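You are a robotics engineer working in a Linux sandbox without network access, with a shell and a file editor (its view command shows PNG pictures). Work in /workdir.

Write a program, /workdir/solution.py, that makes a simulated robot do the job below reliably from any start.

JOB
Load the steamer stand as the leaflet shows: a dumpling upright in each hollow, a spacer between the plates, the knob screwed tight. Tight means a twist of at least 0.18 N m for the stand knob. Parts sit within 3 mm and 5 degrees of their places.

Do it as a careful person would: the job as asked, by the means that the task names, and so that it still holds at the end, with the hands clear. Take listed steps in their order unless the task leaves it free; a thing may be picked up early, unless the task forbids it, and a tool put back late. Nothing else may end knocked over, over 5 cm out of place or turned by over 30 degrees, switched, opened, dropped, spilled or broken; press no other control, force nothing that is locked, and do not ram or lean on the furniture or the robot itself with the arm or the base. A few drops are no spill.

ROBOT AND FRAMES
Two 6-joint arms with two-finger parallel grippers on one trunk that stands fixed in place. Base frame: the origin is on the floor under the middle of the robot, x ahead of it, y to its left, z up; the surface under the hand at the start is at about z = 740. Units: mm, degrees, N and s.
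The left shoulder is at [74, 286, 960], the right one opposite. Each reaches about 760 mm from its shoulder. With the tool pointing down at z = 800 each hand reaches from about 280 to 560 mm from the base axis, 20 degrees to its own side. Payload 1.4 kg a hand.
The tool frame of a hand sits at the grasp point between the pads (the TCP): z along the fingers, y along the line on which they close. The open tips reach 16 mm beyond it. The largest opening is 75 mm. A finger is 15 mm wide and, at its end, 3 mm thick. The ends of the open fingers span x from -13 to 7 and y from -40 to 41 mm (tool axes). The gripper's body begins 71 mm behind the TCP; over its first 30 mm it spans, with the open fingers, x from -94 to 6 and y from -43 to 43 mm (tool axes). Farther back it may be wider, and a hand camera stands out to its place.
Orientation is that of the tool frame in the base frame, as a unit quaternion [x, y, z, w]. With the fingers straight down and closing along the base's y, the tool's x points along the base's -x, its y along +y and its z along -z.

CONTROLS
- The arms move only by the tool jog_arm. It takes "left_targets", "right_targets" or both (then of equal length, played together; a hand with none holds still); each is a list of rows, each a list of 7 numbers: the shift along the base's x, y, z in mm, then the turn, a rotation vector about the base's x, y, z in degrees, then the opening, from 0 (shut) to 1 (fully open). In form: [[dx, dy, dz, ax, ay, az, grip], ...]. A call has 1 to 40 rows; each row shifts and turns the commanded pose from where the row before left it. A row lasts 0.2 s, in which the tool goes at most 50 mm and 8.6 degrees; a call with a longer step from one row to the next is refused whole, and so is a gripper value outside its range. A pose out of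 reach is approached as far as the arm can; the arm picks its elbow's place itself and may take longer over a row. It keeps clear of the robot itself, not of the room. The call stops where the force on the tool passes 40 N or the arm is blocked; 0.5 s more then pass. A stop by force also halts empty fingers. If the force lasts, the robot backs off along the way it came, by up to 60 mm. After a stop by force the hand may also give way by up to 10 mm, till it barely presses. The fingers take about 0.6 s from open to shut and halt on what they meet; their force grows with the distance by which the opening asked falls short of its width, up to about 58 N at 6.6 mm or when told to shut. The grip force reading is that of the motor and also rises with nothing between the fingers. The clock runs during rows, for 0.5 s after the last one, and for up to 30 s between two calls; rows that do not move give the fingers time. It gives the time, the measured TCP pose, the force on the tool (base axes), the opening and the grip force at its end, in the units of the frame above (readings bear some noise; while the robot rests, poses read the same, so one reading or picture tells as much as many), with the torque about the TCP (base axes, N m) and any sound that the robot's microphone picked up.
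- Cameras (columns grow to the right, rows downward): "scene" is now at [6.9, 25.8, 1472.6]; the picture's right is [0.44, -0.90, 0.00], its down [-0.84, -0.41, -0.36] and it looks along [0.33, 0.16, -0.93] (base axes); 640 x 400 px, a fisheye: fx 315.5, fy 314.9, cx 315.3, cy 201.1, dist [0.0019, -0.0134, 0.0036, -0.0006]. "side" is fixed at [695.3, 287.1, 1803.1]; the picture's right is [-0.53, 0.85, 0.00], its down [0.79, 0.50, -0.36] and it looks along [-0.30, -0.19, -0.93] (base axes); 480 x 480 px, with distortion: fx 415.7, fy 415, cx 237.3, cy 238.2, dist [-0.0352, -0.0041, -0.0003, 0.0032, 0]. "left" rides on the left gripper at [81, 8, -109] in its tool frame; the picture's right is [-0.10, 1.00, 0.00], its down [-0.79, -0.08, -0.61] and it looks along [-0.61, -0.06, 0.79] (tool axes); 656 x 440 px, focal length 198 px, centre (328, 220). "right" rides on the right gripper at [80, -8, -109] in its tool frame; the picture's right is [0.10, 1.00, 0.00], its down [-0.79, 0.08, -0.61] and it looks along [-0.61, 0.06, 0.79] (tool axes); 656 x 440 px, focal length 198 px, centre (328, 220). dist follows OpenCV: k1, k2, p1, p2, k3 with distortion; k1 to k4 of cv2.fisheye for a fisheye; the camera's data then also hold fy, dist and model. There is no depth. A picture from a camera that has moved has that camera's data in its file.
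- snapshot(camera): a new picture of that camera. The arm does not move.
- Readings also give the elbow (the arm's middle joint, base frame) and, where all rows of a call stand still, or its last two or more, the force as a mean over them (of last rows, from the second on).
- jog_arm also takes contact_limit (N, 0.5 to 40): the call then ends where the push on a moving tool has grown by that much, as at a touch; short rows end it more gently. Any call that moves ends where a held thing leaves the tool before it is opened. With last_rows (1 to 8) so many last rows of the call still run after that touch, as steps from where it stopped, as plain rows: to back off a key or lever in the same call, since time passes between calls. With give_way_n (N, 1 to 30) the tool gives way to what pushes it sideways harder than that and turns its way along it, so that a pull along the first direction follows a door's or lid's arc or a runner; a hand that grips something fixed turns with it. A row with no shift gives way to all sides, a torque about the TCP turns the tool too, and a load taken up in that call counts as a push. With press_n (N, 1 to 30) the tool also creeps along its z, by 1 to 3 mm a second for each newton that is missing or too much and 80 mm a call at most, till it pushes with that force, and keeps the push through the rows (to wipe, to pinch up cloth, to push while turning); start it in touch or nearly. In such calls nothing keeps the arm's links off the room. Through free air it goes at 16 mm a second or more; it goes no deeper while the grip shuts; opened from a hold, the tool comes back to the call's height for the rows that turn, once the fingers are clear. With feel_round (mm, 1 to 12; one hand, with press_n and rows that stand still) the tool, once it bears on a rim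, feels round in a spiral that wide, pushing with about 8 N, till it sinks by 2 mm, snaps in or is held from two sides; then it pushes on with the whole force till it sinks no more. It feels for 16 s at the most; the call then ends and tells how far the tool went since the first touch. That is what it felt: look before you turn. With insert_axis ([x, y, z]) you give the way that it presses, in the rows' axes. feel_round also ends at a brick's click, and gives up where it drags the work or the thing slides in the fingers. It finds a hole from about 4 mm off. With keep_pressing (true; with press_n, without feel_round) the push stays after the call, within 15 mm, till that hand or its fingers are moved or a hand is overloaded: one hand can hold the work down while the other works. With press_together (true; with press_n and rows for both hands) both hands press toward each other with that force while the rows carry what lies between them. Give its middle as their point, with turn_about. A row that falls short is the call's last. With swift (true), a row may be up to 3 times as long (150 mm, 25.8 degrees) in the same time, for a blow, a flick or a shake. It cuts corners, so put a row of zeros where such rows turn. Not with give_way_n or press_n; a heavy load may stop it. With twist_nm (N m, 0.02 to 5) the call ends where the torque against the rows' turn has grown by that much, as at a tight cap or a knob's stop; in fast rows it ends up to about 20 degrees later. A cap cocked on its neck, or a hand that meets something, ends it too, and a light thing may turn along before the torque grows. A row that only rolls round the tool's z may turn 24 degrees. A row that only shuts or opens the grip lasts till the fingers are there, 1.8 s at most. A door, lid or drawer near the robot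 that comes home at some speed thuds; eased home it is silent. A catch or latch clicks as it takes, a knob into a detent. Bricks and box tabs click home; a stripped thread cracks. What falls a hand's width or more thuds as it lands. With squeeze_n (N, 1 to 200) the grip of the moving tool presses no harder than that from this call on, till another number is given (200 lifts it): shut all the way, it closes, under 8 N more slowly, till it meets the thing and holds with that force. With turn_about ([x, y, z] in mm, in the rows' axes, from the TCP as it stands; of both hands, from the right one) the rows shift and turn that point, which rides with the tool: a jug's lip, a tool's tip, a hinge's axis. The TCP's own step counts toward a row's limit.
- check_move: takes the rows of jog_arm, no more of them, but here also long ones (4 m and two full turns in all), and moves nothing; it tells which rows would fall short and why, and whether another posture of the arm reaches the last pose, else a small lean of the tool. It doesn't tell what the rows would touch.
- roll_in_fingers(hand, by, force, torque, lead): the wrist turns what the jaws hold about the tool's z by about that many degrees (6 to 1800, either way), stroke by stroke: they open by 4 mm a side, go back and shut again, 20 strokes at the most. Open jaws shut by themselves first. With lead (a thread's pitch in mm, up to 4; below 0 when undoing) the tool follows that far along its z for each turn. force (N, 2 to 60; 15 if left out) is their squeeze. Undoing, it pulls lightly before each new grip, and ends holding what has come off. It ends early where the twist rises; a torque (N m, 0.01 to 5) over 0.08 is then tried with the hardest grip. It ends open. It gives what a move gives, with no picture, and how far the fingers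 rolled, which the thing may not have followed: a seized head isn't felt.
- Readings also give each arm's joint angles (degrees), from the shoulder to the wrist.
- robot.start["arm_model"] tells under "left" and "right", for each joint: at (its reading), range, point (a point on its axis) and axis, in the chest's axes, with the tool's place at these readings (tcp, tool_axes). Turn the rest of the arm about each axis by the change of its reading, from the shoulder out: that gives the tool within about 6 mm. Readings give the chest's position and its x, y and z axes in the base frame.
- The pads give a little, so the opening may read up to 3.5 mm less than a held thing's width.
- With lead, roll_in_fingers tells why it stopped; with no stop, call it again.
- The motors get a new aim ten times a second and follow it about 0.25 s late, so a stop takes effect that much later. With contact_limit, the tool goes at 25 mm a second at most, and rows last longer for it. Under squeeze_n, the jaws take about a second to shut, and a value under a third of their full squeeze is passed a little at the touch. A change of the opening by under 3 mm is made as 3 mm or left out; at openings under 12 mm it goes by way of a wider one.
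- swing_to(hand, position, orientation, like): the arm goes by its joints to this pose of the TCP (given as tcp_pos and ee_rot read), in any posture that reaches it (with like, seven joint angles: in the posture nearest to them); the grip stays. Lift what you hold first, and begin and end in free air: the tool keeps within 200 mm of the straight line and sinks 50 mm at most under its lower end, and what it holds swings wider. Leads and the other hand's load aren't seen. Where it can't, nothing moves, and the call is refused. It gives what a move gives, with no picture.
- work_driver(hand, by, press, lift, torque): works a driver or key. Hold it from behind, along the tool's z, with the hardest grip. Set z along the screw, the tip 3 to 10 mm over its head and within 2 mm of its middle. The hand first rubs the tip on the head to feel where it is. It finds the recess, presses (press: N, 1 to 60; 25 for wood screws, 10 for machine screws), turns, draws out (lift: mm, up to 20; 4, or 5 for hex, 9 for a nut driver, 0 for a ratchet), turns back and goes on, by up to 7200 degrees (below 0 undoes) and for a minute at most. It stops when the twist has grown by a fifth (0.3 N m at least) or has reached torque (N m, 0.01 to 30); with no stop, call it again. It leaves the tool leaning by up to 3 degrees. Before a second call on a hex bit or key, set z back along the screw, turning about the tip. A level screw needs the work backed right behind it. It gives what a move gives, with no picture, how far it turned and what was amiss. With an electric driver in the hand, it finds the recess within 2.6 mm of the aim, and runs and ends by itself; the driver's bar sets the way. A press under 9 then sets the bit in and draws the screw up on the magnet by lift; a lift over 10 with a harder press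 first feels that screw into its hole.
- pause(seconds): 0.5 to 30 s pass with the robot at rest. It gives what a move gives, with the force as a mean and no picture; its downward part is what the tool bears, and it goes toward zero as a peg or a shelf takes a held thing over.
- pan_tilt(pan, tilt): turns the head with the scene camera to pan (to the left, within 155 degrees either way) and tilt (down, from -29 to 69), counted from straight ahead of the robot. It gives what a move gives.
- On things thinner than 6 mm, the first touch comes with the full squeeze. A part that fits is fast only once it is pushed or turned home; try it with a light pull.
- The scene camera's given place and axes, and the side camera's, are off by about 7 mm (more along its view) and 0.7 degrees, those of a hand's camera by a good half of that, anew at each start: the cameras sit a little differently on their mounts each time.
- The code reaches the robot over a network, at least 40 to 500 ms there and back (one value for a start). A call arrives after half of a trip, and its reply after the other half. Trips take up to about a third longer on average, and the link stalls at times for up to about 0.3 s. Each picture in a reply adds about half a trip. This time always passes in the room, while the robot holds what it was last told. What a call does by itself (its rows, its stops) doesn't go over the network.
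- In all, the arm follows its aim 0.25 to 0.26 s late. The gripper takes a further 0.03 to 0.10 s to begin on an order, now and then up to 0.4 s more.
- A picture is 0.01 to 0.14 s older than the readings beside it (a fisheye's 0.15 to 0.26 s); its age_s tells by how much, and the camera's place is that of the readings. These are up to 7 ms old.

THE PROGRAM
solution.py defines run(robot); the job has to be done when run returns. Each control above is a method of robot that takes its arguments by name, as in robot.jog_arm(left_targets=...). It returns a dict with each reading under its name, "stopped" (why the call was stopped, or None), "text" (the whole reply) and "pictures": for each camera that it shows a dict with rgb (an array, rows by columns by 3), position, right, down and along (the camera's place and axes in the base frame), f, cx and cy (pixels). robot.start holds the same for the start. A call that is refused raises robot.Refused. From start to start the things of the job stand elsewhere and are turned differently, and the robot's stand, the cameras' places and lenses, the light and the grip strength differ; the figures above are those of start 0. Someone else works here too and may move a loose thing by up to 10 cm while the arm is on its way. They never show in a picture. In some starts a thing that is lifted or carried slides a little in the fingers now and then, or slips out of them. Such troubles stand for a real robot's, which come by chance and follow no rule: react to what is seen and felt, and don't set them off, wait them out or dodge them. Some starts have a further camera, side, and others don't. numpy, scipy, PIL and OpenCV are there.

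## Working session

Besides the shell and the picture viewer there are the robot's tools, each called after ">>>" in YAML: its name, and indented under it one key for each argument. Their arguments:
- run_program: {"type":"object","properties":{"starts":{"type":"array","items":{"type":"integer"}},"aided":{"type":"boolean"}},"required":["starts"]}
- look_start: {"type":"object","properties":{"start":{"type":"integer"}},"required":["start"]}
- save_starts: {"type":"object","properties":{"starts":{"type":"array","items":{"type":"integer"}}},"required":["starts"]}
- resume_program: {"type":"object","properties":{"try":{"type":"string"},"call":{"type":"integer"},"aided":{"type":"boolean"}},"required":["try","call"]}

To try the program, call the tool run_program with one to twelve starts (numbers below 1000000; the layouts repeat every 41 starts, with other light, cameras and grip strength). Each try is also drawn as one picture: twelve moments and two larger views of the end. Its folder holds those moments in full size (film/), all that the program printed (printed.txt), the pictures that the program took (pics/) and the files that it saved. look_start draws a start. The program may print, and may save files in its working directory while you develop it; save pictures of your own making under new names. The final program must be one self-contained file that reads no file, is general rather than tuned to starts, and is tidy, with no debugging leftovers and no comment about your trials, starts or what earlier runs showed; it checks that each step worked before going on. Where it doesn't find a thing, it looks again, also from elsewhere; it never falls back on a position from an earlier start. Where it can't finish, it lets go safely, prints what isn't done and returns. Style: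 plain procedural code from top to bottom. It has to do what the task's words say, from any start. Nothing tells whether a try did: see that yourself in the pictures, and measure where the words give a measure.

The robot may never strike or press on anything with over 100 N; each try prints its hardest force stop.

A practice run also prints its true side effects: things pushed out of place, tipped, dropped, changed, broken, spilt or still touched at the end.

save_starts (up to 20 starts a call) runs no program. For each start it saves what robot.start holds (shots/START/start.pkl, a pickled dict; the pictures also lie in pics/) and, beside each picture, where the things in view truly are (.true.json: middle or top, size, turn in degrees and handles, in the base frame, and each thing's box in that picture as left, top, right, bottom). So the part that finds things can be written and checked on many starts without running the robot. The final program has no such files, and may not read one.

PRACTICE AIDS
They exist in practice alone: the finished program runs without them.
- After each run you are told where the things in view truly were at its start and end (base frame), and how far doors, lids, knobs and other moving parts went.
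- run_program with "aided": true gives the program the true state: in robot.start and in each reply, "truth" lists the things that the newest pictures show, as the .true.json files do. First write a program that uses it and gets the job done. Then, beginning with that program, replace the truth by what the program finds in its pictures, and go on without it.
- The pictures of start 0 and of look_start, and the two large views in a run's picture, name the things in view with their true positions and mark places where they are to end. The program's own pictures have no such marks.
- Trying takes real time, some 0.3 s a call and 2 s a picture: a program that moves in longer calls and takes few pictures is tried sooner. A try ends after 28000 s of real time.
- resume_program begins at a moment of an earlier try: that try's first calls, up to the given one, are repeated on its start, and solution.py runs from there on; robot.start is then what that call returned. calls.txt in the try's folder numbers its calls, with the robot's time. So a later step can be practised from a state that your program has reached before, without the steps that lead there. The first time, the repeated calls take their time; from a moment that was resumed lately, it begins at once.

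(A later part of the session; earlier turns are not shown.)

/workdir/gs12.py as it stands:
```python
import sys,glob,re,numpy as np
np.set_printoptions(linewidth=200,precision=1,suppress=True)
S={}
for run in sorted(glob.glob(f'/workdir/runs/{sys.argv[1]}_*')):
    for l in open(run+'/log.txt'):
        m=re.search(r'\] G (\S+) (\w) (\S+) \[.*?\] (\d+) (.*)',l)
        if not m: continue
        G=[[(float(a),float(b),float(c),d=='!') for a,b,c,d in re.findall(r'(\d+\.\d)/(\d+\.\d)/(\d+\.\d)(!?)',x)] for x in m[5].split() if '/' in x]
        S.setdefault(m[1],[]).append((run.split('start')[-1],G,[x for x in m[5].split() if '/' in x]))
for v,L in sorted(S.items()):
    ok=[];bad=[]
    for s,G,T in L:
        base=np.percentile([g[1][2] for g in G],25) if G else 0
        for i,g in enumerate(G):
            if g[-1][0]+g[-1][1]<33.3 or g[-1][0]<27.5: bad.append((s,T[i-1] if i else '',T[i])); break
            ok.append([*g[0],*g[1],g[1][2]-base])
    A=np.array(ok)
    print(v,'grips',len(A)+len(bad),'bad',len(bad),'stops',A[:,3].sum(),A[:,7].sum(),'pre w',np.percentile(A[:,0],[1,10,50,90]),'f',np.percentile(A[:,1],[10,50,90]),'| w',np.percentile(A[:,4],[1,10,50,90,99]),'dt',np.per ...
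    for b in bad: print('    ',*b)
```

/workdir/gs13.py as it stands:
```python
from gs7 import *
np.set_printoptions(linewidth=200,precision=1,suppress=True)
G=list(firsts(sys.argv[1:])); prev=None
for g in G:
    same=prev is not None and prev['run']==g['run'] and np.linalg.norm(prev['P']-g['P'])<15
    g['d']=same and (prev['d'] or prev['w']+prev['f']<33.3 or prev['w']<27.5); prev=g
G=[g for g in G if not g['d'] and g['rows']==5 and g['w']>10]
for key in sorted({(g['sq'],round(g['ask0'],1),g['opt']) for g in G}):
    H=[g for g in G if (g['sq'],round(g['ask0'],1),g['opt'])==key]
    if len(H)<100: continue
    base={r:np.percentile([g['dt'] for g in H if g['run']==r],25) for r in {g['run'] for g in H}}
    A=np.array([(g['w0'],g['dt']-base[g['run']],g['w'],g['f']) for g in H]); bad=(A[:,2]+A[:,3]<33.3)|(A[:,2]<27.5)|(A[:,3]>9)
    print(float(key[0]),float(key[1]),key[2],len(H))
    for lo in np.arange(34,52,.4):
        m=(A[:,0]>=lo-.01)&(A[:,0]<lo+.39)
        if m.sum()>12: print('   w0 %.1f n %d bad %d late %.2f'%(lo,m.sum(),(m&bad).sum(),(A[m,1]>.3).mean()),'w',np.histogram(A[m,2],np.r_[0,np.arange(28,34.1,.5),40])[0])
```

>>> run_program:
  starts: [3,6,7,8,13,15,18,19,20,22]
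  aided: true

```text
start 3: the program ran to its end; ended at 1877 s after 1286 calls; force stops 0; side effects: steam dumpling broken; steam dumpling broken; picture: runs/052_start3/film.png
truly, at the start (base frame, mm): steamer stand middle [573.0, 194.0, 824.0], turned 125.0 degrees; steamer plate middle [396.0, 395.0, 754.0], turned -82.0 degrees; rice dumpling middle [378.0, 15.0, 764.0], turned -93.0 degrees; rice dumpling middle [374.0, -53.0, 764.0], turned -56.0 degrees; rice dumpling middle [370.0, -121.0, 764.0], turned -19.0 degrees; rice dumpling middle [366.0, -189.0, 764.0], turned 18.0 degrees; brass spacer middle [663.0, 62.0, 752.0], turned -121.0 degrees; steamer plate middle [412.0, 651.0, 754.0], turned -64.0 degrees; rice dumpling middle [445.0, 11.0, 764.0], turned -56.0 degrees; rice dumpling middle [442.0, -57.0, 764.0], turned -19.0 degrees; rice dumpling middle [438.0, -125.0, 764.0], turned 18.0 degrees; rice dumpling middle [434.0, -192.0, 764.0], turned 55.0 degrees; brass spacer middle [587.0, 32.0, 752.0], turned -102.0 degrees; steamer plate middle [580.0, 448.0, 754.0], turned -52.0 degrees; rice dumpling middle [513.0, 7.0, 764.0], turned -19.0 degrees; rice dumpling middle [509.0, -61.0, 764.0], turned 18.0 degrees
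truly, at the end (base frame, mm): steamer stand middle [573.0, 194.0, 824.0], turned 125.0 degrees; steamer plate middle [396.0, 395.0, 754.0], turned -82.0 degrees; rice dumpling middle [379.0, 13.0, 764.0], turned -93.0 degrees; rice dumpling middle [377.0, -49.0, 764.0], turned -42.0 degrees; rice dumpling middle [370.0, -114.0, 764.0], turned -6.0 degrees; rice dumpling middle [366.0, -183.0, 764.0], turned 4.0 degrees; brass spacer middle [663.0, 62.0, 752.0], turned -121.0 degrees; steamer plate middle [412.0, 651.0, 754.0], turned -64.0 degrees; rice dumpling middle [443.0, 9.0, 764.0], turned -50.0 degrees; rice dumpling middle [440.0, -50.0, 764.0], turned -9.0 degrees; rice dumpling middle [439.0, -124.0, 764.0], turned 20.0 degrees; rice dumpling middle [433.0, -186.0, 764.0], turned 50.0 degrees; brass spacer middle [587.0, 32.0, 752.0], turned -102.0 degrees; steamer plate middle [580.0, 448.0, 754.0], turned -52.0 degrees; rice dumpling middle [511.0, 9.0, 764.0], turned -14.0 degrees; rice dumpling middle [508.0, -59.0, 764.0], turned 10.0 degrees
real 1133 cpu 39

start 6: the program ran to its end; ended at 1996 s after 1420 calls; force stops 0; side effects: steam dumpling broken; picture: runs/052_start6/film.png
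truly, at the start (base frame, mm): steamer stand middle [483.0, 22.0, 824.0], turned 177.0 degrees; steamer plate middle [364.0, 232.0, 754.0], turned -111.0 degrees; rice dumpling middle [312.0, -134.0, 764.0], turned -95.0 degrees; rice dumpling middle [306.0, -202.0, 764.0], turned -58.0 degrees; rice dumpling middle [301.0, -270.0, 764.0], turned -21.0 degrees; rice dumpling middle [296.0, -338.0, 764.0], turned 16.0 degrees; brass spacer middle [611.0, -66.0, 752.0], turned 125.0 degrees; steamer plate middle [346.0, 465.0, 754.0], turned -70.0 degrees; rice dumpling middle [380.0, -140.0, 764.0], turned -58.0 degrees; rice dumpling middle [374.0, -207.0, 764.0], turned -21.0 degrees; rice dumpling middle [369.0, -275.0, 764.0], turned 16.0 degrees; rice dumpling middle [364.0, -343.0, 764.0], turned 53.0 degrees; brass spacer middle [588.0, -145.0, 752.0], turned -53.0 degrees; steamer plate middle [518.0, 365.0, 754.0], turned -50.0 degrees; rice dumpling middle [447.0, -145.0, 764.0], turned -21.0 degrees; rice dumpling middle [442.0, -213.0, 764.0], turned 16.0 degrees
truly, at the end (base frame, mm): steamer stand middle [483.0, 22.0, 824.0], turned 177.0 degrees; steamer plate middle [364.0, 232.0, 754.0], turned -111.0 degrees; rice dumpling middle [313.0, -132.0, 764.0], turned -90.0 degrees; rice dumpling middle [307.0, -201.0, 764.0], turned -52.0 degrees; rice dumpling middle [305.0, -268.0, 764.0], turned -26.0 degrees; rice dumpling middle [295.0, -336.0, 764.0], turned 4.0 degrees; brass spacer middle [611.0, -66.0, 752.0], turned 125.0 degrees; steamer plate middle [346.0, 465.0, 754.0], turned -70.0 degrees; rice dumpling middle [374.0, -141.0, 764.0], turned -48.0 degrees; rice dumpling middle [375.0, -203.0, 764.0], turned -16.0 degrees; rice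 dumpling middle [369.0, -274.0, 764.0], turned 16.0 degrees; rice dumpling middle [362.0, -341.0, 764.0], turned 60.0 degrees; brass spacer middle [588.0, -145.0, 752.0], turned -53.0 degrees; steamer plate middle [518.0, 365.0, 754.0], turned -50.0 degrees; rice dumpling middle [446.0, -144.0, 764.0], turned -33.0 degrees; rice dumpling middle [444.0, -210.0, 764.0], turned 29.0 degrees
real 1206 cpu 36

start 7: the program ran to its end; ended at 1767 s after 1354 calls; force stops 0; side effects: steam dumpling broken; steam dumpling broken; steam dumpling broken; picture: runs/052_start7/film.png
truly, at the start (base frame, mm): steamer stand middle [486.0, 96.0, 824.0], turned -76.0 degrees; steamer plate middle [383.0, 283.0, 754.0], turned -83.0 degrees; rice dumpling middle [305.0, -74.0, 764.0], turned -93.0 degrees; rice dumpling middle [301.0, -142.0, 764.0], turned -56.0 degrees; rice dumpling middle [298.0, -210.0, 764.0], turned -19.0 degrees; rice dumpling middle [294.0, -278.0, 764.0], turned 18.0 degrees; brass spacer middle [608.0, 63.0, 752.0], turned -111.0 degrees; steamer plate middle [393.0, 538.0, 754.0], turned -87.0 degrees; rice dumpling middle [373.0, -78.0, 764.0], turned -56.0 degrees; rice dumpling middle [369.0, -146.0, 764.0], turned -19.0 degrees; rice dumpling middle [366.0, -214.0, 764.0], turned 18.0 degrees; rice dumpling middle [362.0, -282.0, 764.0], turned 55.0 degrees; brass spacer middle [618.0, -61.0, 752.0], turned -89.0 degrees; steamer plate middle [518.0, 415.0, 754.0], turned -50.0 degrees; rice dumpling middle [441.0, -82.0, 764.0], turned -19.0 degrees; rice dumpling middle [437.0, -149.0, 764.0], turned 18.0 degrees
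truly, at the end (base frame, mm): steamer stand middle [486.0, 96.0, 824.0], turned -76.0 degrees; steamer plate middle [383.0, 283.0, 754.0], turned -83.0 degrees; rice dumpling middle [308.0, -76.0, 764.0], turned -86.0 degrees; rice dumpling middle [301.0, -140.0, 764.0], turned -42.0 degrees; rice dumpling middle [295.0, -208.0, 764.0], turned -16.0 degrees; rice dumpling middle [289.0, -275.0, 764.0], turned 4.0 degrees; brass spacer middle [608.0, 63.0, 752.0], turned -111.0 degrees; steamer plate middle [393.0, 538.0, 754.0], turned -87.0 degrees; rice dumpling middle [369.0, -76.0, 764.0], turned -57.0 degrees; rice dumpling middle [369.0, -141.0, 764.0], turned -10.0 degrees; rice dumpling middle [368.0, -210.0, 764.0], turned 20.0 degrees; rice dumpling middle [359.0, -280.0, 764.0], turned 50.0 degrees; brass spacer middle [618.0, -61.0, 752.0], turned -89.0 degrees; steamer plate middle [518.0, 415.0, 754.0], turned -50.0 degrees; rice dumpling middle [440.0, -81.0, 764.0], turned -4.0 degrees; rice dumpling middle [439.0, -146.0, 764.0], turned 26.0 degrees
real 1055 cpu 37

start 8: the program ran to its end; ended at 1651 s after 1271 calls; force stops 0; side effects: steam dumpling broken; steam dumpling broken; picture: runs/052_start8/film.png
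truly, at the start (base frame, mm): steamer stand middle [468.0, 92.0, 824.0], turned 7.0 degrees; steamer plate middle [271.0, 275.0, 754.0], turned -91.0 degrees; rice dumpling middle [274.0, -70.0, 764.0], turned -89.0 degrees; rice dumpling middle [275.0, -138.0, 764.0], turned -52.0 degrees; rice dumpling middle [276.0, -206.0, 764.0], turned -15.0 degrees; rice dumpling middle [278.0, -274.0, 764.0], turned 22.0 degrees; brass spacer middle [584.0, -35.0, 752.0], turned -11.0 degrees; steamer plate middle [331.0, 512.0, 754.0], turned -73.0 degrees; rice dumpling middle [342.0, -69.0, 764.0], turned -52.0 degrees; rice dumpling middle [343.0, -137.0, 764.0], turned -15.0 degrees; rice dumpling middle [344.0, -205.0, 764.0], turned 22.0 degrees; rice dumpling middle [346.0, -273.0, 764.0], turned 59.0 degrees; brass spacer middle [615.0, -98.0, 752.0], turned -116.0 degrees; steamer plate middle [463.0, 346.0, 754.0], turned -27.0 degrees; rice dumpling middle [410.0, -67.0, 764.0], turned -15.0 degrees; rice dumpling middle [411.0, -135.0, 764.0], turned 22.0 degrees
truly, at the end (base frame, mm): steamer stand middle [468.0, 92.0, 824.0], turned 7.0 degrees; steamer plate middle [271.0, 275.0, 754.0], turned -91.0 degrees; rice dumpling middle [278.0, -64.0, 764.0], turned -95.0 degrees; rice dumpling middle [275.0, -137.0, 764.0], turned -68.0 degrees; rice dumpling middle [279.0, -202.0, 764.0], turned -15.0 degrees; rice dumpling middle [276.0, -268.0, 764.0], turned 40.0 degrees; brass spacer middle [584.0, -35.0, 752.0], turned -11.0 degrees; steamer plate middle [331.0, 512.0, 754.0], turned -73.0 degrees; rice dumpling middle [339.0, -68.0, 764.0], turned -41.0 degrees; rice dumpling middle [345.0, -137.0, 764.0], turned -6.0 degrees; rice dumpling middle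 [348.0, -201.0, 764.0], turned 20.0 degrees; rice dumpling middle [344.0, -270.0, 764.0], turned 60.0 degrees; brass spacer middle [615.0, -98.0, 752.0], turned -116.0 degrees; steamer plate middle [463.0, 346.0, 754.0], turned -27.0 degrees; rice dumpling middle [412.0, -62.0, 764.0], turned -30.0 degrees; rice dumpling middle [411.0, -135.0, 764.0], turned 14.0 degrees
real 1059 cpu 35

start 13: the program ran to its end; ended at 1755 s after 1362 calls; force stops 0; side effects: steam dumpling broken; picture: runs/052_start13/film.png
truly, at the start (base frame, mm): steamer stand middle [578.0, 107.0, 824.0], turned -16.0 degrees; steamer plate middle [384.0, 249.0, 754.0], turned -90.0 degrees; rice dumpling middle [329.0, -93.0, 764.0], turned -88.0 degrees; rice dumpling middle [332.0, -161.0, 764.0], turned -51.0 degrees; rice dumpling middle [335.0, -229.0, 764.0], turned -14.0 degrees; rice dumpling middle [337.0, -297.0, 764.0], turned 23.0 degrees; brass spacer middle [610.0, -41.0, 752.0], turned -137.0 degrees; steamer plate middle [401.0, 468.0, 754.0], turned -71.0 degrees; rice dumpling middle [397.0, -91.0, 764.0], turned -51.0 degrees; rice dumpling middle [400.0, -158.0, 764.0], turned -14.0 degrees; rice dumpling middle [403.0, -226.0, 764.0], turned 23.0 degrees; rice dumpling middle [405.0, -294.0, 764.0], turned 60.0 degrees; brass spacer middle [595.0, -144.0, 752.0], turned -116.0 degrees; steamer plate middle [568.0, 365.0, 754.0], turned -50.0 degrees; rice dumpling middle [465.0, -88.0, 764.0], turned -14.0 degrees; rice dumpling middle [468.0, -156.0, 764.0], turned 23.0 degrees
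truly, at the end (base frame, mm): steamer stand middle [578.0, 107.0, 824.0], turned -16.0 degrees; steamer plate middle [384.0, 249.0, 754.0], turned -90.0 degrees; rice dumpling middle [325.0, -86.0, 764.0], turned -105.0 degrees; rice dumpling middle [331.0, -156.0, 764.0], turned -43.0 degrees; rice dumpling middle [337.0, -225.0, 764.0], turned -26.0 degrees; rice dumpling middle [335.0, -291.0, 764.0], turned 23.0 degrees; brass spacer middle [610.0, -41.0, 752.0], turned -137.0 degrees; steamer plate middle [401.0, 468.0, 754.0], turned -71.0 degrees; rice dumpling middle [394.0, -88.0, 764.0], turned -46.0 degrees; rice dumpling middle [400.0, -157.0, 764.0], turned -16.0 degrees; rice dumpling middle [404.0, -225.0, 764.0], turned 16.0 degrees; rice dumpling middle [400.0, -289.0, 764.0], turned 50.0 degrees; brass spacer middle [595.0, -144.0, 752.0], turned -116.0 degrees; steamer plate middle [568.0, 365.0, 754.0], turned -50.0 degrees; rice dumpling middle [465.0, -87.0, 764.0], turned -16.0 degrees; rice dumpling middle [468.0, -155.0, 764.0], turned 15.0 degrees
real 1138 cpu 37

start 15: the program ran to its end; ended at 2140 s after 1332 calls; force stops 0; side effects: steam dumpling broken; steam dumpling broken; picture: runs/052_start15/film.png
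truly, at the start (base frame, mm): steamer stand middle [522.0, 154.0, 824.0], turned -97.0 degrees; steamer plate middle [414.0, 344.0, 754.0], turned -90.0 degrees; rice dumpling middle [335.0, 6.0, 764.0], turned -86.0 degrees; rice dumpling middle [340.0, -62.0, 764.0], turned -49.0 degrees; rice dumpling middle [345.0, -129.0, 764.0], turned -12.0 degrees; rice dumpling middle [350.0, -197.0, 764.0], turned 25.0 degrees; brass spacer middle [667.0, 9.0, 752.0], turned 166.0 degrees; steamer plate middle [429.0, 603.0, 754.0], turned -69.0 degrees; rice dumpling middle [402.0, 11.0, 764.0], turned -49.0 degrees; rice dumpling middle [407.0, -56.0, 764.0], turned -12.0 degrees; rice dumpling middle [413.0, -124.0, 764.0], turned 25.0 degrees; rice dumpling middle [418.0, -192.0, 764.0], turned 62.0 degrees; brass spacer middle [561.0, 11.0, 752.0], turned -69.0 degrees; steamer plate middle [598.0, 493.0, 754.0], turned -49.0 degrees; rice dumpling middle [470.0, 16.0, 764.0], turned -12.0 degrees; rice dumpling middle [475.0, -51.0, 764.0], turned 25.0 degrees
truly, at the end (base frame, mm): steamer stand middle [522.0, 154.0, 824.0], turned -97.0 degrees; steamer plate middle [414.0, 344.0, 754.0], turned -90.0 degrees; rice dumpling middle [335.0, 6.0, 764.0], turned -76.0 degrees; rice dumpling middle [344.0, -56.0, 764.0], turned -43.0 degrees; rice dumpling middle [346.0, -127.0, 764.0], turned -7.0 degrees; rice dumpling middle [348.0, -190.0, 764.0], turned 13.0 degrees; brass spacer middle [667.0, 9.0, 752.0], turned 166.0 degrees; steamer plate middle [429.0, 603.0, 754.0], turned -69.0 degrees; rice dumpling middle [401.0, 10.0, 764.0], turned -42.0 degrees; rice dumpling middle [407.0, -55.0, 764.0], turned -12.0 degrees; rice dumpling middle [416.0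, -122.0, 764.0], turned 29.0 degrees; rice dumpling middle [418.0, -189.0, 764.0], turned 69.0 degrees; brass spacer middle [561.0, 11.0, 752.0], turned -69.0 degrees; steamer plate middle [598.0, 493.0, 754.0], turned -49.0 degrees; rice dumpling middle [472.0, 16.0, 764.0], turned -12.0 degrees; rice dumpling middle [470.0, -52.0, 764.0], turned 19.0 degrees
real 1218 cpu 38

start 18: the program ran to its end; ended at 2204 s after 1292 calls; force stops 0; side effects: steam dumpling broken; steam dumpling broken; picture: runs/052_start18/film.png
truly, at the start (base frame, mm): steamer stand middle [497.0, 171.0, 824.0], turned 48.0 degrees; steamer plate middle [399.0, 363.0, 754.0], turned -89.0 degrees; rice dumpling middle [352.0, 11.0, 764.0], turned -90.0 degrees; rice dumpling middle [351.0, -57.0, 764.0], turned -53.0 degrees; rice dumpling middle [351.0, -125.0, 764.0], turned -16.0 degrees; rice dumpling middle [351.0, -193.0, 764.0], turned 21.0 degrees; brass spacer middle [616.0, 102.0, 752.0], turned -100.0 degrees; steamer plate middle [418.0, 591.0, 754.0], turned -83.0 degrees; rice dumpling middle [420.0, 11.0, 764.0], turned -53.0 degrees; rice dumpling middle [419.0, -57.0, 764.0], turned -16.0 degrees; rice dumpling middle [419.0, -125.0, 764.0], turned 21.0 degrees; rice dumpling middle [419.0, -193.0, 764.0], turned 58.0 degrees; brass spacer middle [646.0, 48.0, 752.0], turned -121.0 degrees; steamer plate middle [568.0, 465.0, 754.0], turned -50.0 degrees; rice dumpling middle [488.0, 11.0, 764.0], turned -16.0 degrees; rice dumpling middle [487.0, -57.0, 764.0], turned 21.0 degrees
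truly, at the end (base frame, mm): steamer stand middle [497.0, 171.0, 824.0], turned 48.0 degrees; steamer plate middle [399.0, 363.0, 754.0], turned -89.0 degrees; rice dumpling middle [353.0, 9.0, 764.0], turned -76.0 degrees; rice dumpling middle [355.0, -53.0, 764.0], turned -42.0 degrees; rice dumpling middle [351.0, -122.0, 764.0], turned -6.0 degrees; rice dumpling middle [352.0, -189.0, 764.0], turned 4.0 degrees; brass spacer middle [616.0, 102.0, 752.0], turned -100.0 degrees; steamer plate middle [418.0, 591.0, 754.0], turned -83.0 degrees; rice dumpling middle [418.0, 13.0, 764.0], turned -50.0 degrees; rice dumpling middle [420.0, -57.0, 764.0], turned -6.0 degrees; rice dumpling middle [419.0, -125.0, 764.0], turned 30.0 degrees; rice dumpling middle [418.0, -189.0, 764.0], turned 50.0 degrees; brass spacer middle [646.0, 48.0, 752.0], turned -121.0 degrees; steamer plate middle [568.0, 465.0, 754.0], turned -50.0 degrees; rice dumpling middle [489.0, 8.0, 764.0], turned -18.0 degrees; rice dumpling middle [488.0, -57.0, 764.0], turned 10.0 degrees
real 1286 cpu 40

start 19: the program ran to its end; ended at 1865 s after 1421 calls; force stops 0; side effects: steam dumpling broken; steam dumpling broken; picture: runs/052_start19/film.png
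truly, at the start (base frame, mm): steamer stand middle [502.0, 147.0, 824.0], turned -83.0 degrees; steamer plate middle [396.0, 315.0, 754.0], turned -90.0 degrees; rice dumpling middle [345.0, 10.0, 764.0], turned -90.0 degrees; rice dumpling middle [345.0, -58.0, 764.0], turned -53.0 degrees; rice dumpling middle [345.0, -126.0, 764.0], turned -16.0 degrees; rice dumpling middle [344.0, -194.0, 764.0], turned 21.0 degrees; brass spacer middle [619.0, 28.0, 752.0], turned -126.0 degrees; steamer plate middle [396.0, 515.0, 754.0], turned -70.0 degrees; rice dumpling middle [413.0, 9.0, 764.0], turned -53.0 degrees; rice dumpling middle [413.0, -59.0, 764.0], turned -16.0 degrees; rice dumpling middle [413.0, -127.0, 764.0], turned 21.0 degrees; rice dumpling middle [412.0, -195.0, 764.0], turned 58.0 degrees; brass spacer middle [565.0, -110.0, 752.0], turned 96.0 degrees; steamer plate middle [609.0, 412.0, 754.0], turned -55.0 degrees; rice dumpling middle [481.0, 9.0, 764.0], turned -16.0 degrees; rice dumpling middle [481.0, -59.0, 764.0], turned 21.0 degrees
truly, at the end (base frame, mm): steamer stand middle [502.0, 147.0, 824.0], turned -83.0 degrees; steamer plate middle [396.0, 315.0, 754.0], turned -90.0 degrees; rice dumpling middle [345.0, 8.0, 764.0], turned -86.0 degrees; rice dumpling middle [352.0, -52.0, 764.0], turned -42.0 degrees; rice dumpling middle [349.0, -126.0, 764.0], turned -16.0 degrees; rice dumpling middle [347.0, -195.0, 764.0], turned 21.0 degrees; brass spacer middle [619.0, 28.0, 752.0], turned -126.0 degrees; steamer plate middle [396.0, 515.0, 754.0], turned -70.0 degrees; rice dumpling middle [415.0, 9.0, 764.0], turned -56.0 degrees; rice dumpling middle [415.0, -58.0, 764.0], turned -6.0 degrees; rice dumpling middle [409.0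, -126.0, 764.0], turned 30.0 degrees; rice dumpling middle [407.0, -192.0, 764.0], turned 60.0 degrees; brass spacer middle [565.0, -110.0, 752.0], turned 96.0 degrees; steamer plate middle [609.0, 412.0, 754.0], turned -55.0 degrees; rice dumpling middle [481.0, 7.0, 764.0], turned -30.0 degrees; rice dumpling middle [481.0, -58.0, 764.0], turned 16.0 degrees
real 1215 cpu 40

start 20: the program ran to its end; ended at 2030 s after 1314 calls; force stops 0; side effects: steam dumpling broken; steam dumpling broken; steam dumpling broken; picture: runs/052_start20/film.png
truly, at the start (base frame, mm): steamer stand middle [420.0, 32.0, 824.0], turned -87.0 degrees; steamer plate middle [337.0, 239.0, 754.0], turned -93.0 degrees; rice dumpling middle [309.0, -128.0, 764.0], turned -92.0 degrees; rice dumpling middle [307.0, -196.0, 764.0], turned -55.0 degrees; rice dumpling middle [304.0, -264.0, 764.0], turned -18.0 degrees; rice dumpling middle [301.0, -332.0, 764.0], turned 19.0 degrees; brass spacer middle [525.0, 0.0, 752.0], turned 82.0 degrees; steamer plate middle [407.0, 525.0, 754.0], turned -32.0 degrees; rice dumpling middle [377.0, -131.0, 764.0], turned -55.0 degrees; rice dumpling middle [374.0, -199.0, 764.0], turned -18.0 degrees; rice dumpling middle [371.0, -267.0, 764.0], turned 19.0 degrees; rice dumpling middle [369.0, -335.0, 764.0], turned 56.0 degrees; brass spacer middle [581.0, -48.0, 752.0], turned -56.0 degrees; steamer plate middle [518.0, 365.0, 754.0], turned -50.0 degrees; rice dumpling middle [445.0, -134.0, 764.0], turned -18.0 degrees; rice dumpling middle [442.0, -202.0, 764.0], turned 19.0 degrees
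truly, at the end (base frame, mm): steamer stand middle [420.0, 32.0, 824.0], turned -87.0 degrees; steamer plate middle [337.0, 239.0, 754.0], turned -93.0 degrees; rice dumpling middle [311.0, -122.0, 764.0], turned -78.0 degrees; rice dumpling middle [308.0, -193.0, 764.0], turned -52.0 degrees; rice dumpling middle [303.0, -265.0, 764.0], turned -26.0 degrees; rice dumpling middle [298.0, -329.0, 764.0], turned 17.0 degrees; brass spacer middle [525.0, 0.0, 752.0], turned 82.0 degrees; steamer plate middle [407.0, 525.0, 754.0], turned -32.0 degrees; rice dumpling middle [373.0, -130.0, 764.0], turned -56.0 degrees; rice dumpling middle [377.0, -195.0, 764.0], turned -16.0 degrees; rice dumpling middle [373.0, -264.0, 764.0], turned 24.0 degrees; rice dumpling middle [367.0, -332.0, 764.0], turned 50.0 degrees; brass spacer middle [581.0, -48.0, 752.0], turned -56.0 degrees; steamer plate middle [518.0, 365.0, 754.0], turned -50.0 degrees; rice dumpling middle [439.0, -132.0, 764.0], turned -21.0 degrees; rice dumpling middle [442.0, -201.0, 764.0], turned 26.0 degrees
real 1201 cpu 36

start 22: the program ran to its end; ended at 2199 s after 1452 calls; force stops 0; side effects: none; picture: runs/052_start22/film.png
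truly, at the start (base frame, mm): steamer stand middle [434.0, 151.0, 824.0], turned -24.0 degrees; steamer plate middle [360.0, 350.0, 754.0], turned -84.0 degrees; rice dumpling middle [309.0, 3.0, 764.0], turned -88.0 degrees; rice dumpling middle [311.0, -65.0, 764.0], turned -51.0 degrees; rice dumpling middle [313.0, -133.0, 764.0], turned -14.0 degrees; rice dumpling middle [315.0, -201.0, 764.0], turned 23.0 degrees; brass spacer middle [633.0, 116.0, 752.0], turned -76.0 degrees; steamer plate middle [350.0, 610.0, 754.0], turned -67.0 degrees; rice dumpling middle [377.0, 5.0, 764.0], turned -51.0 degrees; rice dumpling middle [379.0, -63.0, 764.0], turned -14.0 degrees; rice dumpling middle [381.0, -131.0, 764.0], turned 23.0 degrees; rice dumpling middle [383.0, -199.0, 764.0], turned 60.0 degrees; brass spacer middle [539.0, 7.0, 752.0], turned -150.0 degrees; steamer plate middle [518.0, 465.0, 754.0], turned -50.0 degrees; rice dumpling middle [445.0, 7.0, 764.0], turned -14.0 degrees; rice dumpling middle [447.0, -61.0, 764.0], turned 23.0 degrees
truly, at the end (base frame, mm): steamer stand middle [434.0, 151.0, 824.0], turned -24.0 degrees; steamer plate middle [360.0, 350.0, 754.0], turned -84.0 degrees; rice dumpling middle [312.0, 0.0, 764.0], turned -86.0 degrees; rice dumpling middle [313.0, -60.0, 764.0], turned -42.0 degrees; rice dumpling middle [316.0, -129.0, 764.0], turned -6.0 degrees; rice dumpling middle [314.0, -198.0, 764.0], turned 27.0 degrees; brass spacer middle [633.0, 116.0, 752.0], turned -76.0 degrees; steamer plate middle [350.0, 610.0, 754.0], turned -67.0 degrees; rice dumpling middle [380.0, 5.0, 764.0], turned -60.0 degrees; rice dumpling middle [377.0, -63.0, 764.0], turned -25.0 degrees; rice dumpling middle [382.0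, -129.0, 764.0], turned 30.0 degrees; rice dumpling middle [383.0, -196.0, 764.0], turned 60.0 degrees; brass spacer middle [539.0, 7.0, 752.0], turned -150.0 degrees; steamer plate middle [518.0, 465.0, 754.0], turned -50.0 degrees; rice dumpling middle [447.0, 7.0, 764.0], turned -5.0 degrees; rice dumpling middle [446.0, -59.0, 764.0], turned 14.0 degrees
real 1313 cpu 44
```

```bash
cd /workdir && python3 gs12.py 052 | cut -c1-190; python3 gs13.py 052
```

```text
38.5,3 grips 920 bad 3 stops 0.0 0.0 pre w [38.  38.  38.4 38.9] f [0.  0.1 0.2] | w [29.2 30.  31.4 32.1 32.8] dt [1.7 1.9 2.2] late 0.06
     13 38.9/0.0/1.0>28.9/5.5/2.5 38.9/0.0/0.9>28.9/4.0/2.0>28.9/4.3/1.0
     13 38.4/0.0/1.0>34.2/1.7/2.6>33.7/0.0/1.5 38.8/0.0/1.2>29.4/2.8/1.9
     3  38.2/0.0/1.1>27.8/18.2/2.4>25.1/2.6/1.4
39,2.6 grips 797 bad 15 stops 0.0 0.0 pre w [38.4 38.6 39.  39.4] f [0.  0.1 0.2] | w [29.  30.  31.6 32.4 33. ] dt [1.8 2.  2.2] late 0.09
     13 38.6/0.3/0.8>31.6/3.8/1.8>31.6/3.7/1.0 38.6/0.1/0.8>29.9/2.4/2.5
     15 39.3/0.0/1.2>29.2/4.6/2.3 39.3/0.0/1.2>30.1/3.2/2.3>30.1/3.0/1.2
     15 38.4/0.1/1.3>31.5/2.8/2.0>31.5/3.5/1.3 39.4/0.0/1.0>27.4/3.1/2.8
     18 38.6/0.0/1.1>31.6/3.7/2.0 38.6/0.1/1.4>27.6/11.3/2.7>25.6/5.6/1.6
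     18 38.4/0.1/1.1>31.2/2.9/2.3>31.2/2.3/1.4 39.2/0.0/1.1>27.4/1.8/2.9
     19 38.6/0.1/1.0>32.4/1.7/1.7>32.4/1.4/1.0 39.4/0.0/1.0>25.4/13.2/2.6>24.2/6.4/1.3
     20 39.6/0.1/1.6>32.1/2.3/2.0>32.1/2.6/1.4 39.0/0.1/1.2>27.0/4.2/2.7
     20 39.3/0.1/1.2>27.9/17.6/2.5>28.2/5.8/1.0 39.3/0.0/1.2>26.1/2.9/2.8>26.7/5.7/1.2
     3 39.4/0.1/1.1>30.4/3.8/1.9>30.4/4.0/1.1 39.4/0.1/1.2>27.5/19.8/2.7>24.7/3.6/1.5
     6 39.3/0.1/1.2>31.7/2.7/1.8 38.9/0.0/1.1>27.4/14.8/2.4>26.7/5.0/1.4
     7 39.3/0.0/0.9>32.0/1.9/1.8 38.9/0.1/1.0>26.1/13.2/2.2>22.8/2.1/1.4
     7 39.3/0.2/1.0>30.0/3.7/2.0 38.9/0.0/0.9>30.0/3.9/2.4>29.7/3.4/1.0
     7 39.3/0.2/1.0>30.4/4.5/1.8 39.3/0.1/1.0>27.4/18.4/2.3>27.4/6.3/0.8
     8 38.6/0.0/1.0>31.5/3.6/1.8 39.4/0.1/1.0>28.9/5.1/2.6>29.0/0.1/1.5
     8 38.7/0.0/1.0>31.3/2.5/1.8>31.3/3.0/1.0 39.3/0.1/1.2>26.7/7.0/2.5
39,3 grips 913 bad 5 stops 0.0 0.0 pre w [38.4 38.6 38.9 39.4] f [0.  0.1 0.2] | w [29.1 30.  31.6 32.4 33. ] dt [1.8 1.9 2.2] late 0.06
     15 38.8/0.1/1.3>31.5/2.3/2.1 39.4/0.0/1.0>32.3/2.1/2.6>31.8/0.7/1.7
     18 39.2/0.1/1.1>31.8/2.5/2.4 38.8/0.0/1.3>31.2/3.3/2.8>31.0/0.1/1.8
     19 38.6/0.1/0.9>31.6/3.8/1.8 39.4/0.0/0.8>27.3/0.2/2.3>27.3/0.1/1.5
     19 38.6/0.0/0.8>29.6/4.4/1.8>29.6/3.7/0.9 38.6/0.1/0.9>29.6/3.6/2.0
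     20 39.0/0.0/1.3>31.8/2.5/2.0 38.7/0.0/1.1>26.4/13.2/2.7>27.0/5.7/1.5
2.6 39.0 True 805
   w0 38.4 n 199 bad 4 late 0.09 w [ 2  1  0  5  4  7  3 66 59 51  1  0  0  0]
   w0 38.8 n 349 bad 6 late 0.07 w [  5   2   3   9   5  43   2  31 171  32  46   0   0   0]
   w0 39.2 n 245 bad 9 late 0.16 w [ 8  1  3 15  5 59  7  1 48 74  8 16  0  0]
3.0 38.5 True 921
   w0 38.0 n 382 bad 1 late 0.03 w [  1   0   0   1   7   6  53 166  76  65   2   5   0   0]
   w0 38.4 n 331 bad 0 late 0.05 w [  0   1   3   6  15  22   7 121 102  48   5   0   0   1]
   w0 38.8 n 201 bad 3 late 0.04 w [  0   0   4   8   7  43   0  18 100   6  15   0   0   0]
3.0 39.0 True 910
   w0 38.4 n 244 bad 3 late 0.03 w [ 1  0  4  2 13 29  0 72 89 34  0  0  0  0]
   w0 38.8 n 401 bad 1 late 0.04 w [  1   0   3   9   8  46   2  23 210  48  49   2   0   0]
   w0 39.2 n 248 bad 1 late 0.06 w [ 1  0  1  2 26 37 12  2 40 98 11 18  0  0]
   w0 39.6 n 17 bad 0 late 0.12 w [ 0  0  0  0  2  3  0  0  0 11  0  1  0  0]
```

```bash
cd /workdir; wc -l src/*.py; cat build.sh; cat src/p2_motion.py
```

```text
    95 src/dev.py
   229 src/p1_kin.py
   221 src/p2_motion.py
   305 src/p3_calib.py
   465 src/p4_things.py
   246 src/p5_plan.py
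   475 src/p6_skills.py
   568 src/p7_job.py
  2604 total
#!/bin/bash
# ./build.sh            -> final program; ./build.sh FILE -> dev build with FILE as main (defines body(robot))
cd /workdir
if [ -z "$1" ]; then cat src/p*.py > solution.py
else (cat src/p*.py src/dev.py $1; echo; echo "def run(robot): dev_run(robot, body)") > solution.py; fi
python3 -c "import ast;ast.parse(open('solution.py').read())" && wc -l solution.py


# ---------------------------------------------------------------- moving

JAW_SPAN = 75.0
WEIGHT = {"stand": 0.33, "plate": 0.22, "spacer": 0.06, "knob": 0.02, "dumpling": 0.03}
PARKED = np.array([-60.0, -15, 100, 65, 90, 0])


def new_arm(name, start):
    side = 1 if name == "left" else -1
    model = start["arm_model"][name]
    low, high = np.array(model["range"], float)[JOINTS].T
    arm = Record(name=name, side=side, low=low, high=high, errors=ERRORS[:, 0].copy(),
                 foot=np.array([60.0, 300.0 * side, 960.0]), drift=np.zeros(3), way=np.zeros(6),
                 q=None, opening=JAW_SPAN, shut=False, squeeze=200, load=None, bears=0.0, slips=0, view=None,
                 trailing=TRAILING[:, 0].T.copy(), trailing_doubt=TRAILING[:, 1].T[:, :, None] ** 2 * np.eye(5))
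    read_arm(arm, start)
    arm.aim = arm.q.copy()
    picture = start["pictures"][name]
    place, axes, _ = forward(arm, arm.q)
    arm.lens = axes.T @ (np.array(picture["position"]) - place)
    arm.lens_axes = axes.T @ camera_axes(picture)
    return arm


def read_arm(arm, reply):
    axes = Rotation.from_quat(reply[arm.name + "_ee_rot"]).as_matrix()
    q = inverse(arm, np.array(reply[arm.name + "_tcp_pos"]), axes)
    if arm.q is not None:
        arm.way = np.clip(arm.way + (q - arm.q) / 0.15 * (abs(q - arm.q) > 0.12), -1, 1)
    arm.q = q
    arm.width, arm.pinch = reply[arm.name + "_width"], reply[arm.name + "_finger_force"]
    arm.force = np.array(reply[arm.name + "_contact_force"])
    arm.torque = np.array(reply[arm.name + "_torque"])


def tool_pose(arm):
    return true_pose(arm, arm.q, arm.way)


def rows_for(arm, aims):
    """Rows of jog_arm and the command that they end on. The robot rounds them, so each makes up for the one before."""
    rows, (place, axes, _) = [], forward(arm, arm.aim)
    for goal, goal_axes in zip(*forward(arm, np.array(aims))[:2]):
        shift, spin = (goal - place).round(1), turn_of(goal_axes @ axes.T).round(2)
        place, axes = place + shift, turn(spin) @ axes
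        rows.append([*shift.tolist(), *spin.tolist(), float(arm.opening / JAW_SPAN)])
    return rows, inverse(arm, place, axes)


def send(arm, aims, **options):
    """Play a list of commanded joint angles. Says whether the command stands: a stop makes the measured poses the commanded ones."""
    while len(aims):
        aims = within_row_limits(arm, aims)
        (rows, aim), aims = rows_for(arm, aims[:40]), aims[40:]
        try:
            reply = W.robot.jog_arm(**{arm.name + "_targets": rows}, **options)
        except W.robot.Refused as refusal:
            raise Trouble(f"a move of the {arm.name} arm was refused: {refusal}")
        arm.aim, stop = aim, reply["stopped"] or ""
        for each in W.arms.values():
            read_arm(each, reply)
            each.aim = each.q if stop else each.aim
        # A stretched arm trails its command so far that it can count as blocked when it has arrived.
        trails = "blocked" in stop and f"row {len(rows)} " in stop and length(arm.force) < 8
        if stop and not trails:
            arm.slips += "left the tool" in stop
            raise Trouble(f"the {arm.name} arm stopped short: {stop}")
        if "out of reach" in reply["text"]:
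            arm.aim = arm.q
            with suppress(W.robot.Refused):  # rows count from the commanded pose, so that has to be known again
                W.robot.swing_to(hand=arm.name, position=reply[arm.name + "_tcp_pos"],
                                 orientation=reply[arm.name + "_ee_rot"], like=np.insert(arm.q, 2, 0).tolist())
            raise Trouble(f"the {arm.name} arm has come to the end of its reach")
        if "leant on" in reply["text"]:
            raise Trouble(f"the {arm.name} arm has brushed against something")
    return not stop


def trailing_terms(arm, q, way):
    own, borne = gravity_torques(arm, q)
    return np.stack([way + 0 * own, way * abs(own + borne), 1 + 0 * own, own, borne], -1)


def trailing(arm, q, way):
    """How far the command has to lead the joints while they move this way (-1 to 1)."""
    return (trailing_terms(arm, q, way) * arm.trailing).sum(-1)


def learn_trailing(arm, way):
    """Refine the model of the joints that have just moved (way is 0 for the others), unless something held them back."""
    terms = trailing_terms(arm, arm.q, way)
    gains = np.einsum("nij,nj->ni", arm.trailing_doubt, terms)
    spreads, surprises = (gains * terms).sum(1) + 0.04, arm.aim - arm.q - trailing(arm, arm.q, way)
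    held_back = (way != 0) & (surprises ** 2 > 25 * spreads)
    if held_back.any(): note("HELD BACK", surprises, way)
    for n in np.flatnonzero(way * (not held_back.any())):
        arm.trailing[n] += gains[n] / spreads[n] * np.clip(surprises[n], -2 * spreads[n] ** 0.5, 2 * spreads[n] ** 0.5)
        arm.trailing_doubt[n] -= np.outer(gains[n], gains[n]) / spreads[n]
    arm.trailing_doubt[:, 2, 2] += 0.0005 * (way != 0) + 0.005 * held_back


def follow(arm, path, pace=1.0, free=True):
    """Go along a dense path of motor angles, leading each joint by its friction."""
    path = np.vstack([arm.q, path])
    places, axes, _ = forward(arm, path)
    effort = np.maximum.reduce([length(np.diff(places, axis=0)) / 36,
                                length(turn_of(axes[1:] @ axes[:-1].transpose(0, 2, 1))) / 5.5,
                                abs(np.diff(path, axis=0)).max(1) / 9])
    progress = np.r_[0, np.cumsum(effort / pace + 1e-6)]
    count = int(np.ceil(1.2 * progress[-1])) + 1
    eased = progress[-1] * np.interp(np.arange(1, count + 1) / count, [0, 0.1, 0.8, 1], [0, 0.06, 0.88, 1])
    goals = np.stack([np.interp(eased, progress, joint) for joint in path.T], 1)
    steps = np.diff(np.vstack([arm.q, goals]), axis=0)
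    middle = trailing(arm, arm.q, 0)
    way = np.clip((arm.aim - arm.q - middle) / (trailing(arm, arm.q, 1) - middle), -1, 1)
    ways = []
    for step in steps:
        way = np.clip(way + step / 0.08, -1, 1)
        ways.append(way)
    aims = np.clip(goals + trailing(arm, goals, np.array(ways)), arm.low + 0.3, arm.high - 0.3)
    if send(arm, np.vstack([aims, aims[-1]])) and free:
        learn_trailing(arm, way * (way * steps[-3:].sum(0) > 0.7) * (abs(way) == 1))


def within_row_limits(arm, aims):
    """Split the steps that are too long for one row."""
    path = np.vstack([arm.aim, aims])
    places, axes, _ = forward(arm, path)
    parts = np.maximum(length(np.diff(places, axis=0)) / 46, length(turn_of(axes[1:] @ axes[:-1].transpose(0, 2, 1))) / 8)
    return np.vstack([np.linspace(a, b, int(n) + 2)[1:] for a, b, n in zip(path, path[1:], parts)])


def straight_line(start, goal, count):
    """Poses from one (place, axes) to another, the first left out."""
    share = np.arange(1, count + 1)[:, None] / count
    return start[0] + share * (goal[0] - start[0]), turn(share * turn_of(goal[1] @ start[1].T)) @ start[1]


def through(arm, places, axes):
    """Motor angles along a row of poses, with the gears' play on the side that each joint moves to."""
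    plain = motor_angles(arm, places, axes)
    if spare_angle(arm, plain[-1]) < 0 or spare_angle(arm, plain).min() < min(spare_angle(arm, arm.q) - 1, 0):
        raise NoWay(f"the {arm.name} arm cannot reach {np.round(places[-1])}")
    way, last, path = arm.way, motor_angles(arm, *tool_pose(arm)), []
    for q in plain:
        way = np.clip(way + (q - last) / 0.15, -1, 1)
        path.append(q - arm.errors[3] * way)
        last = q


def glide(arm, place, axes=None, pace=0.4, free=True):
    """Move the tool in a straight line."""
    now = tool_pose(arm)
    goal = (place, now[1] if axes is None else axes)
    count = int(max(length(place - now[0]) / 3, length(turn_of(goal[1] @ now[1].T)))) + 1
    follow(arm, through(arm, *straight_line(now, goal, count)), pace, free)


def come_down(arm, place, axes, within, point, onward=False):
    """Lower a point of the tool to where a pose puts it, within so many mm sideways and in height.

    The joints stick and slip. So the tool also pitches a little on its way, which keeps them all
    moving, and a miss is mended by a fresh approach rather than by a nudge. If it is to go onward,
    no joint should have to turn back for that.
    """
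    outward, target = toward(bearing(place - arm.foot)), place + axes @ point
    pitched = turn(np.outer([0, 0.8, -0.8, 1.5, -1.5, 3, -3], np.cross(UP, outward))) @ axes
    starts = motor_angles(arm, target + 14 * UP - pitched @ point, pitched)
    turns = (starts - motor_angles(arm, place, axes))[:, 1:4]
    turns = np.where(onward & (abs(turns[0]) > 0.3), turns * np.sign(turns[0]), abs(turns))
    run_up = turns.min(1) + 100 * np.minimum(spare_angle(arm, starts) - 1.5, 0)
    start, lead = pitched[np.argmax(run_up)], 0.8 * UP + 0.5 * outward
    for attempt in range(5):
        glide(arm, target + lead + 14 * UP - start @ point, start)
        glide(arm, place + lead, axes, 0.2)
        now, now_axes = tool_pose(arm)
        miss = target - now - now_axes @ point
        note("down", miss, arm.force)
        if length(miss[:2]) < within[0] + 0.15 * attempt and abs(miss[2]) < within[1] + 0.15 * attempt:
            return
        lead += np.clip(0.6 * miss, -2, 2)
    raise Trouble(f"the {arm.name} hand keeps missing its aim")


def touch_down(arm, place, axes):
    """Lower a held part till it rests on what is under it."""
    for depth in (1, 3, 5):
        glide(arm, place - depth * UP, axes, 0.1, False)
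        note("touch", miss_of(arm, place, axes), arm.force)
        if tool_pose(arm)[0][2] < place[2] + 1.2:
            return
    if tool_pose(arm)[0][2] > place[2] + 3.5:
        raise Trouble(f"the {arm.load.kind} does not go all the way down")


def jaws(arm, opening, squeeze=None):
    """Bring the jaws to a width, pressing no harder than a squeeze in N.

    On dough they are then told to stay about where they are: told to shut, they would follow it as it gives way.
    """
    def hold_still(rows, **options):
        with suppress(Trouble):  # dough that gives way counts as having left the fingers
            send(arm, [at_rest] * rows, **options)

    at_rest = np.clip(arm.q + trailing(arm, arm.q, 0), arm.low + 0.3, arm.high - 0.3)
    options = {} if squeeze in (None, arm.squeeze) else {"squeeze_n": squeeze}
    hold_still(1)
    arm.opening, arm.shut, arm.squeeze = opening, squeeze is not None, options.get("squeeze_n", arm.squeeze)
    for rows in (5 if arm.shut else 1, 1, 1, 1):
        before = arm.width
        hold_still(rows, **options)
        if abs(arm.width - opening) < 1.5 or abs(arm.width - before) < 0.4:
            break
        options = {}
    if arm.shut and squeeze < 7 and arm.width > 22:
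        arm.opening = arm.width - 0.4
        hold_still(2)
    arm.slips = 0
```

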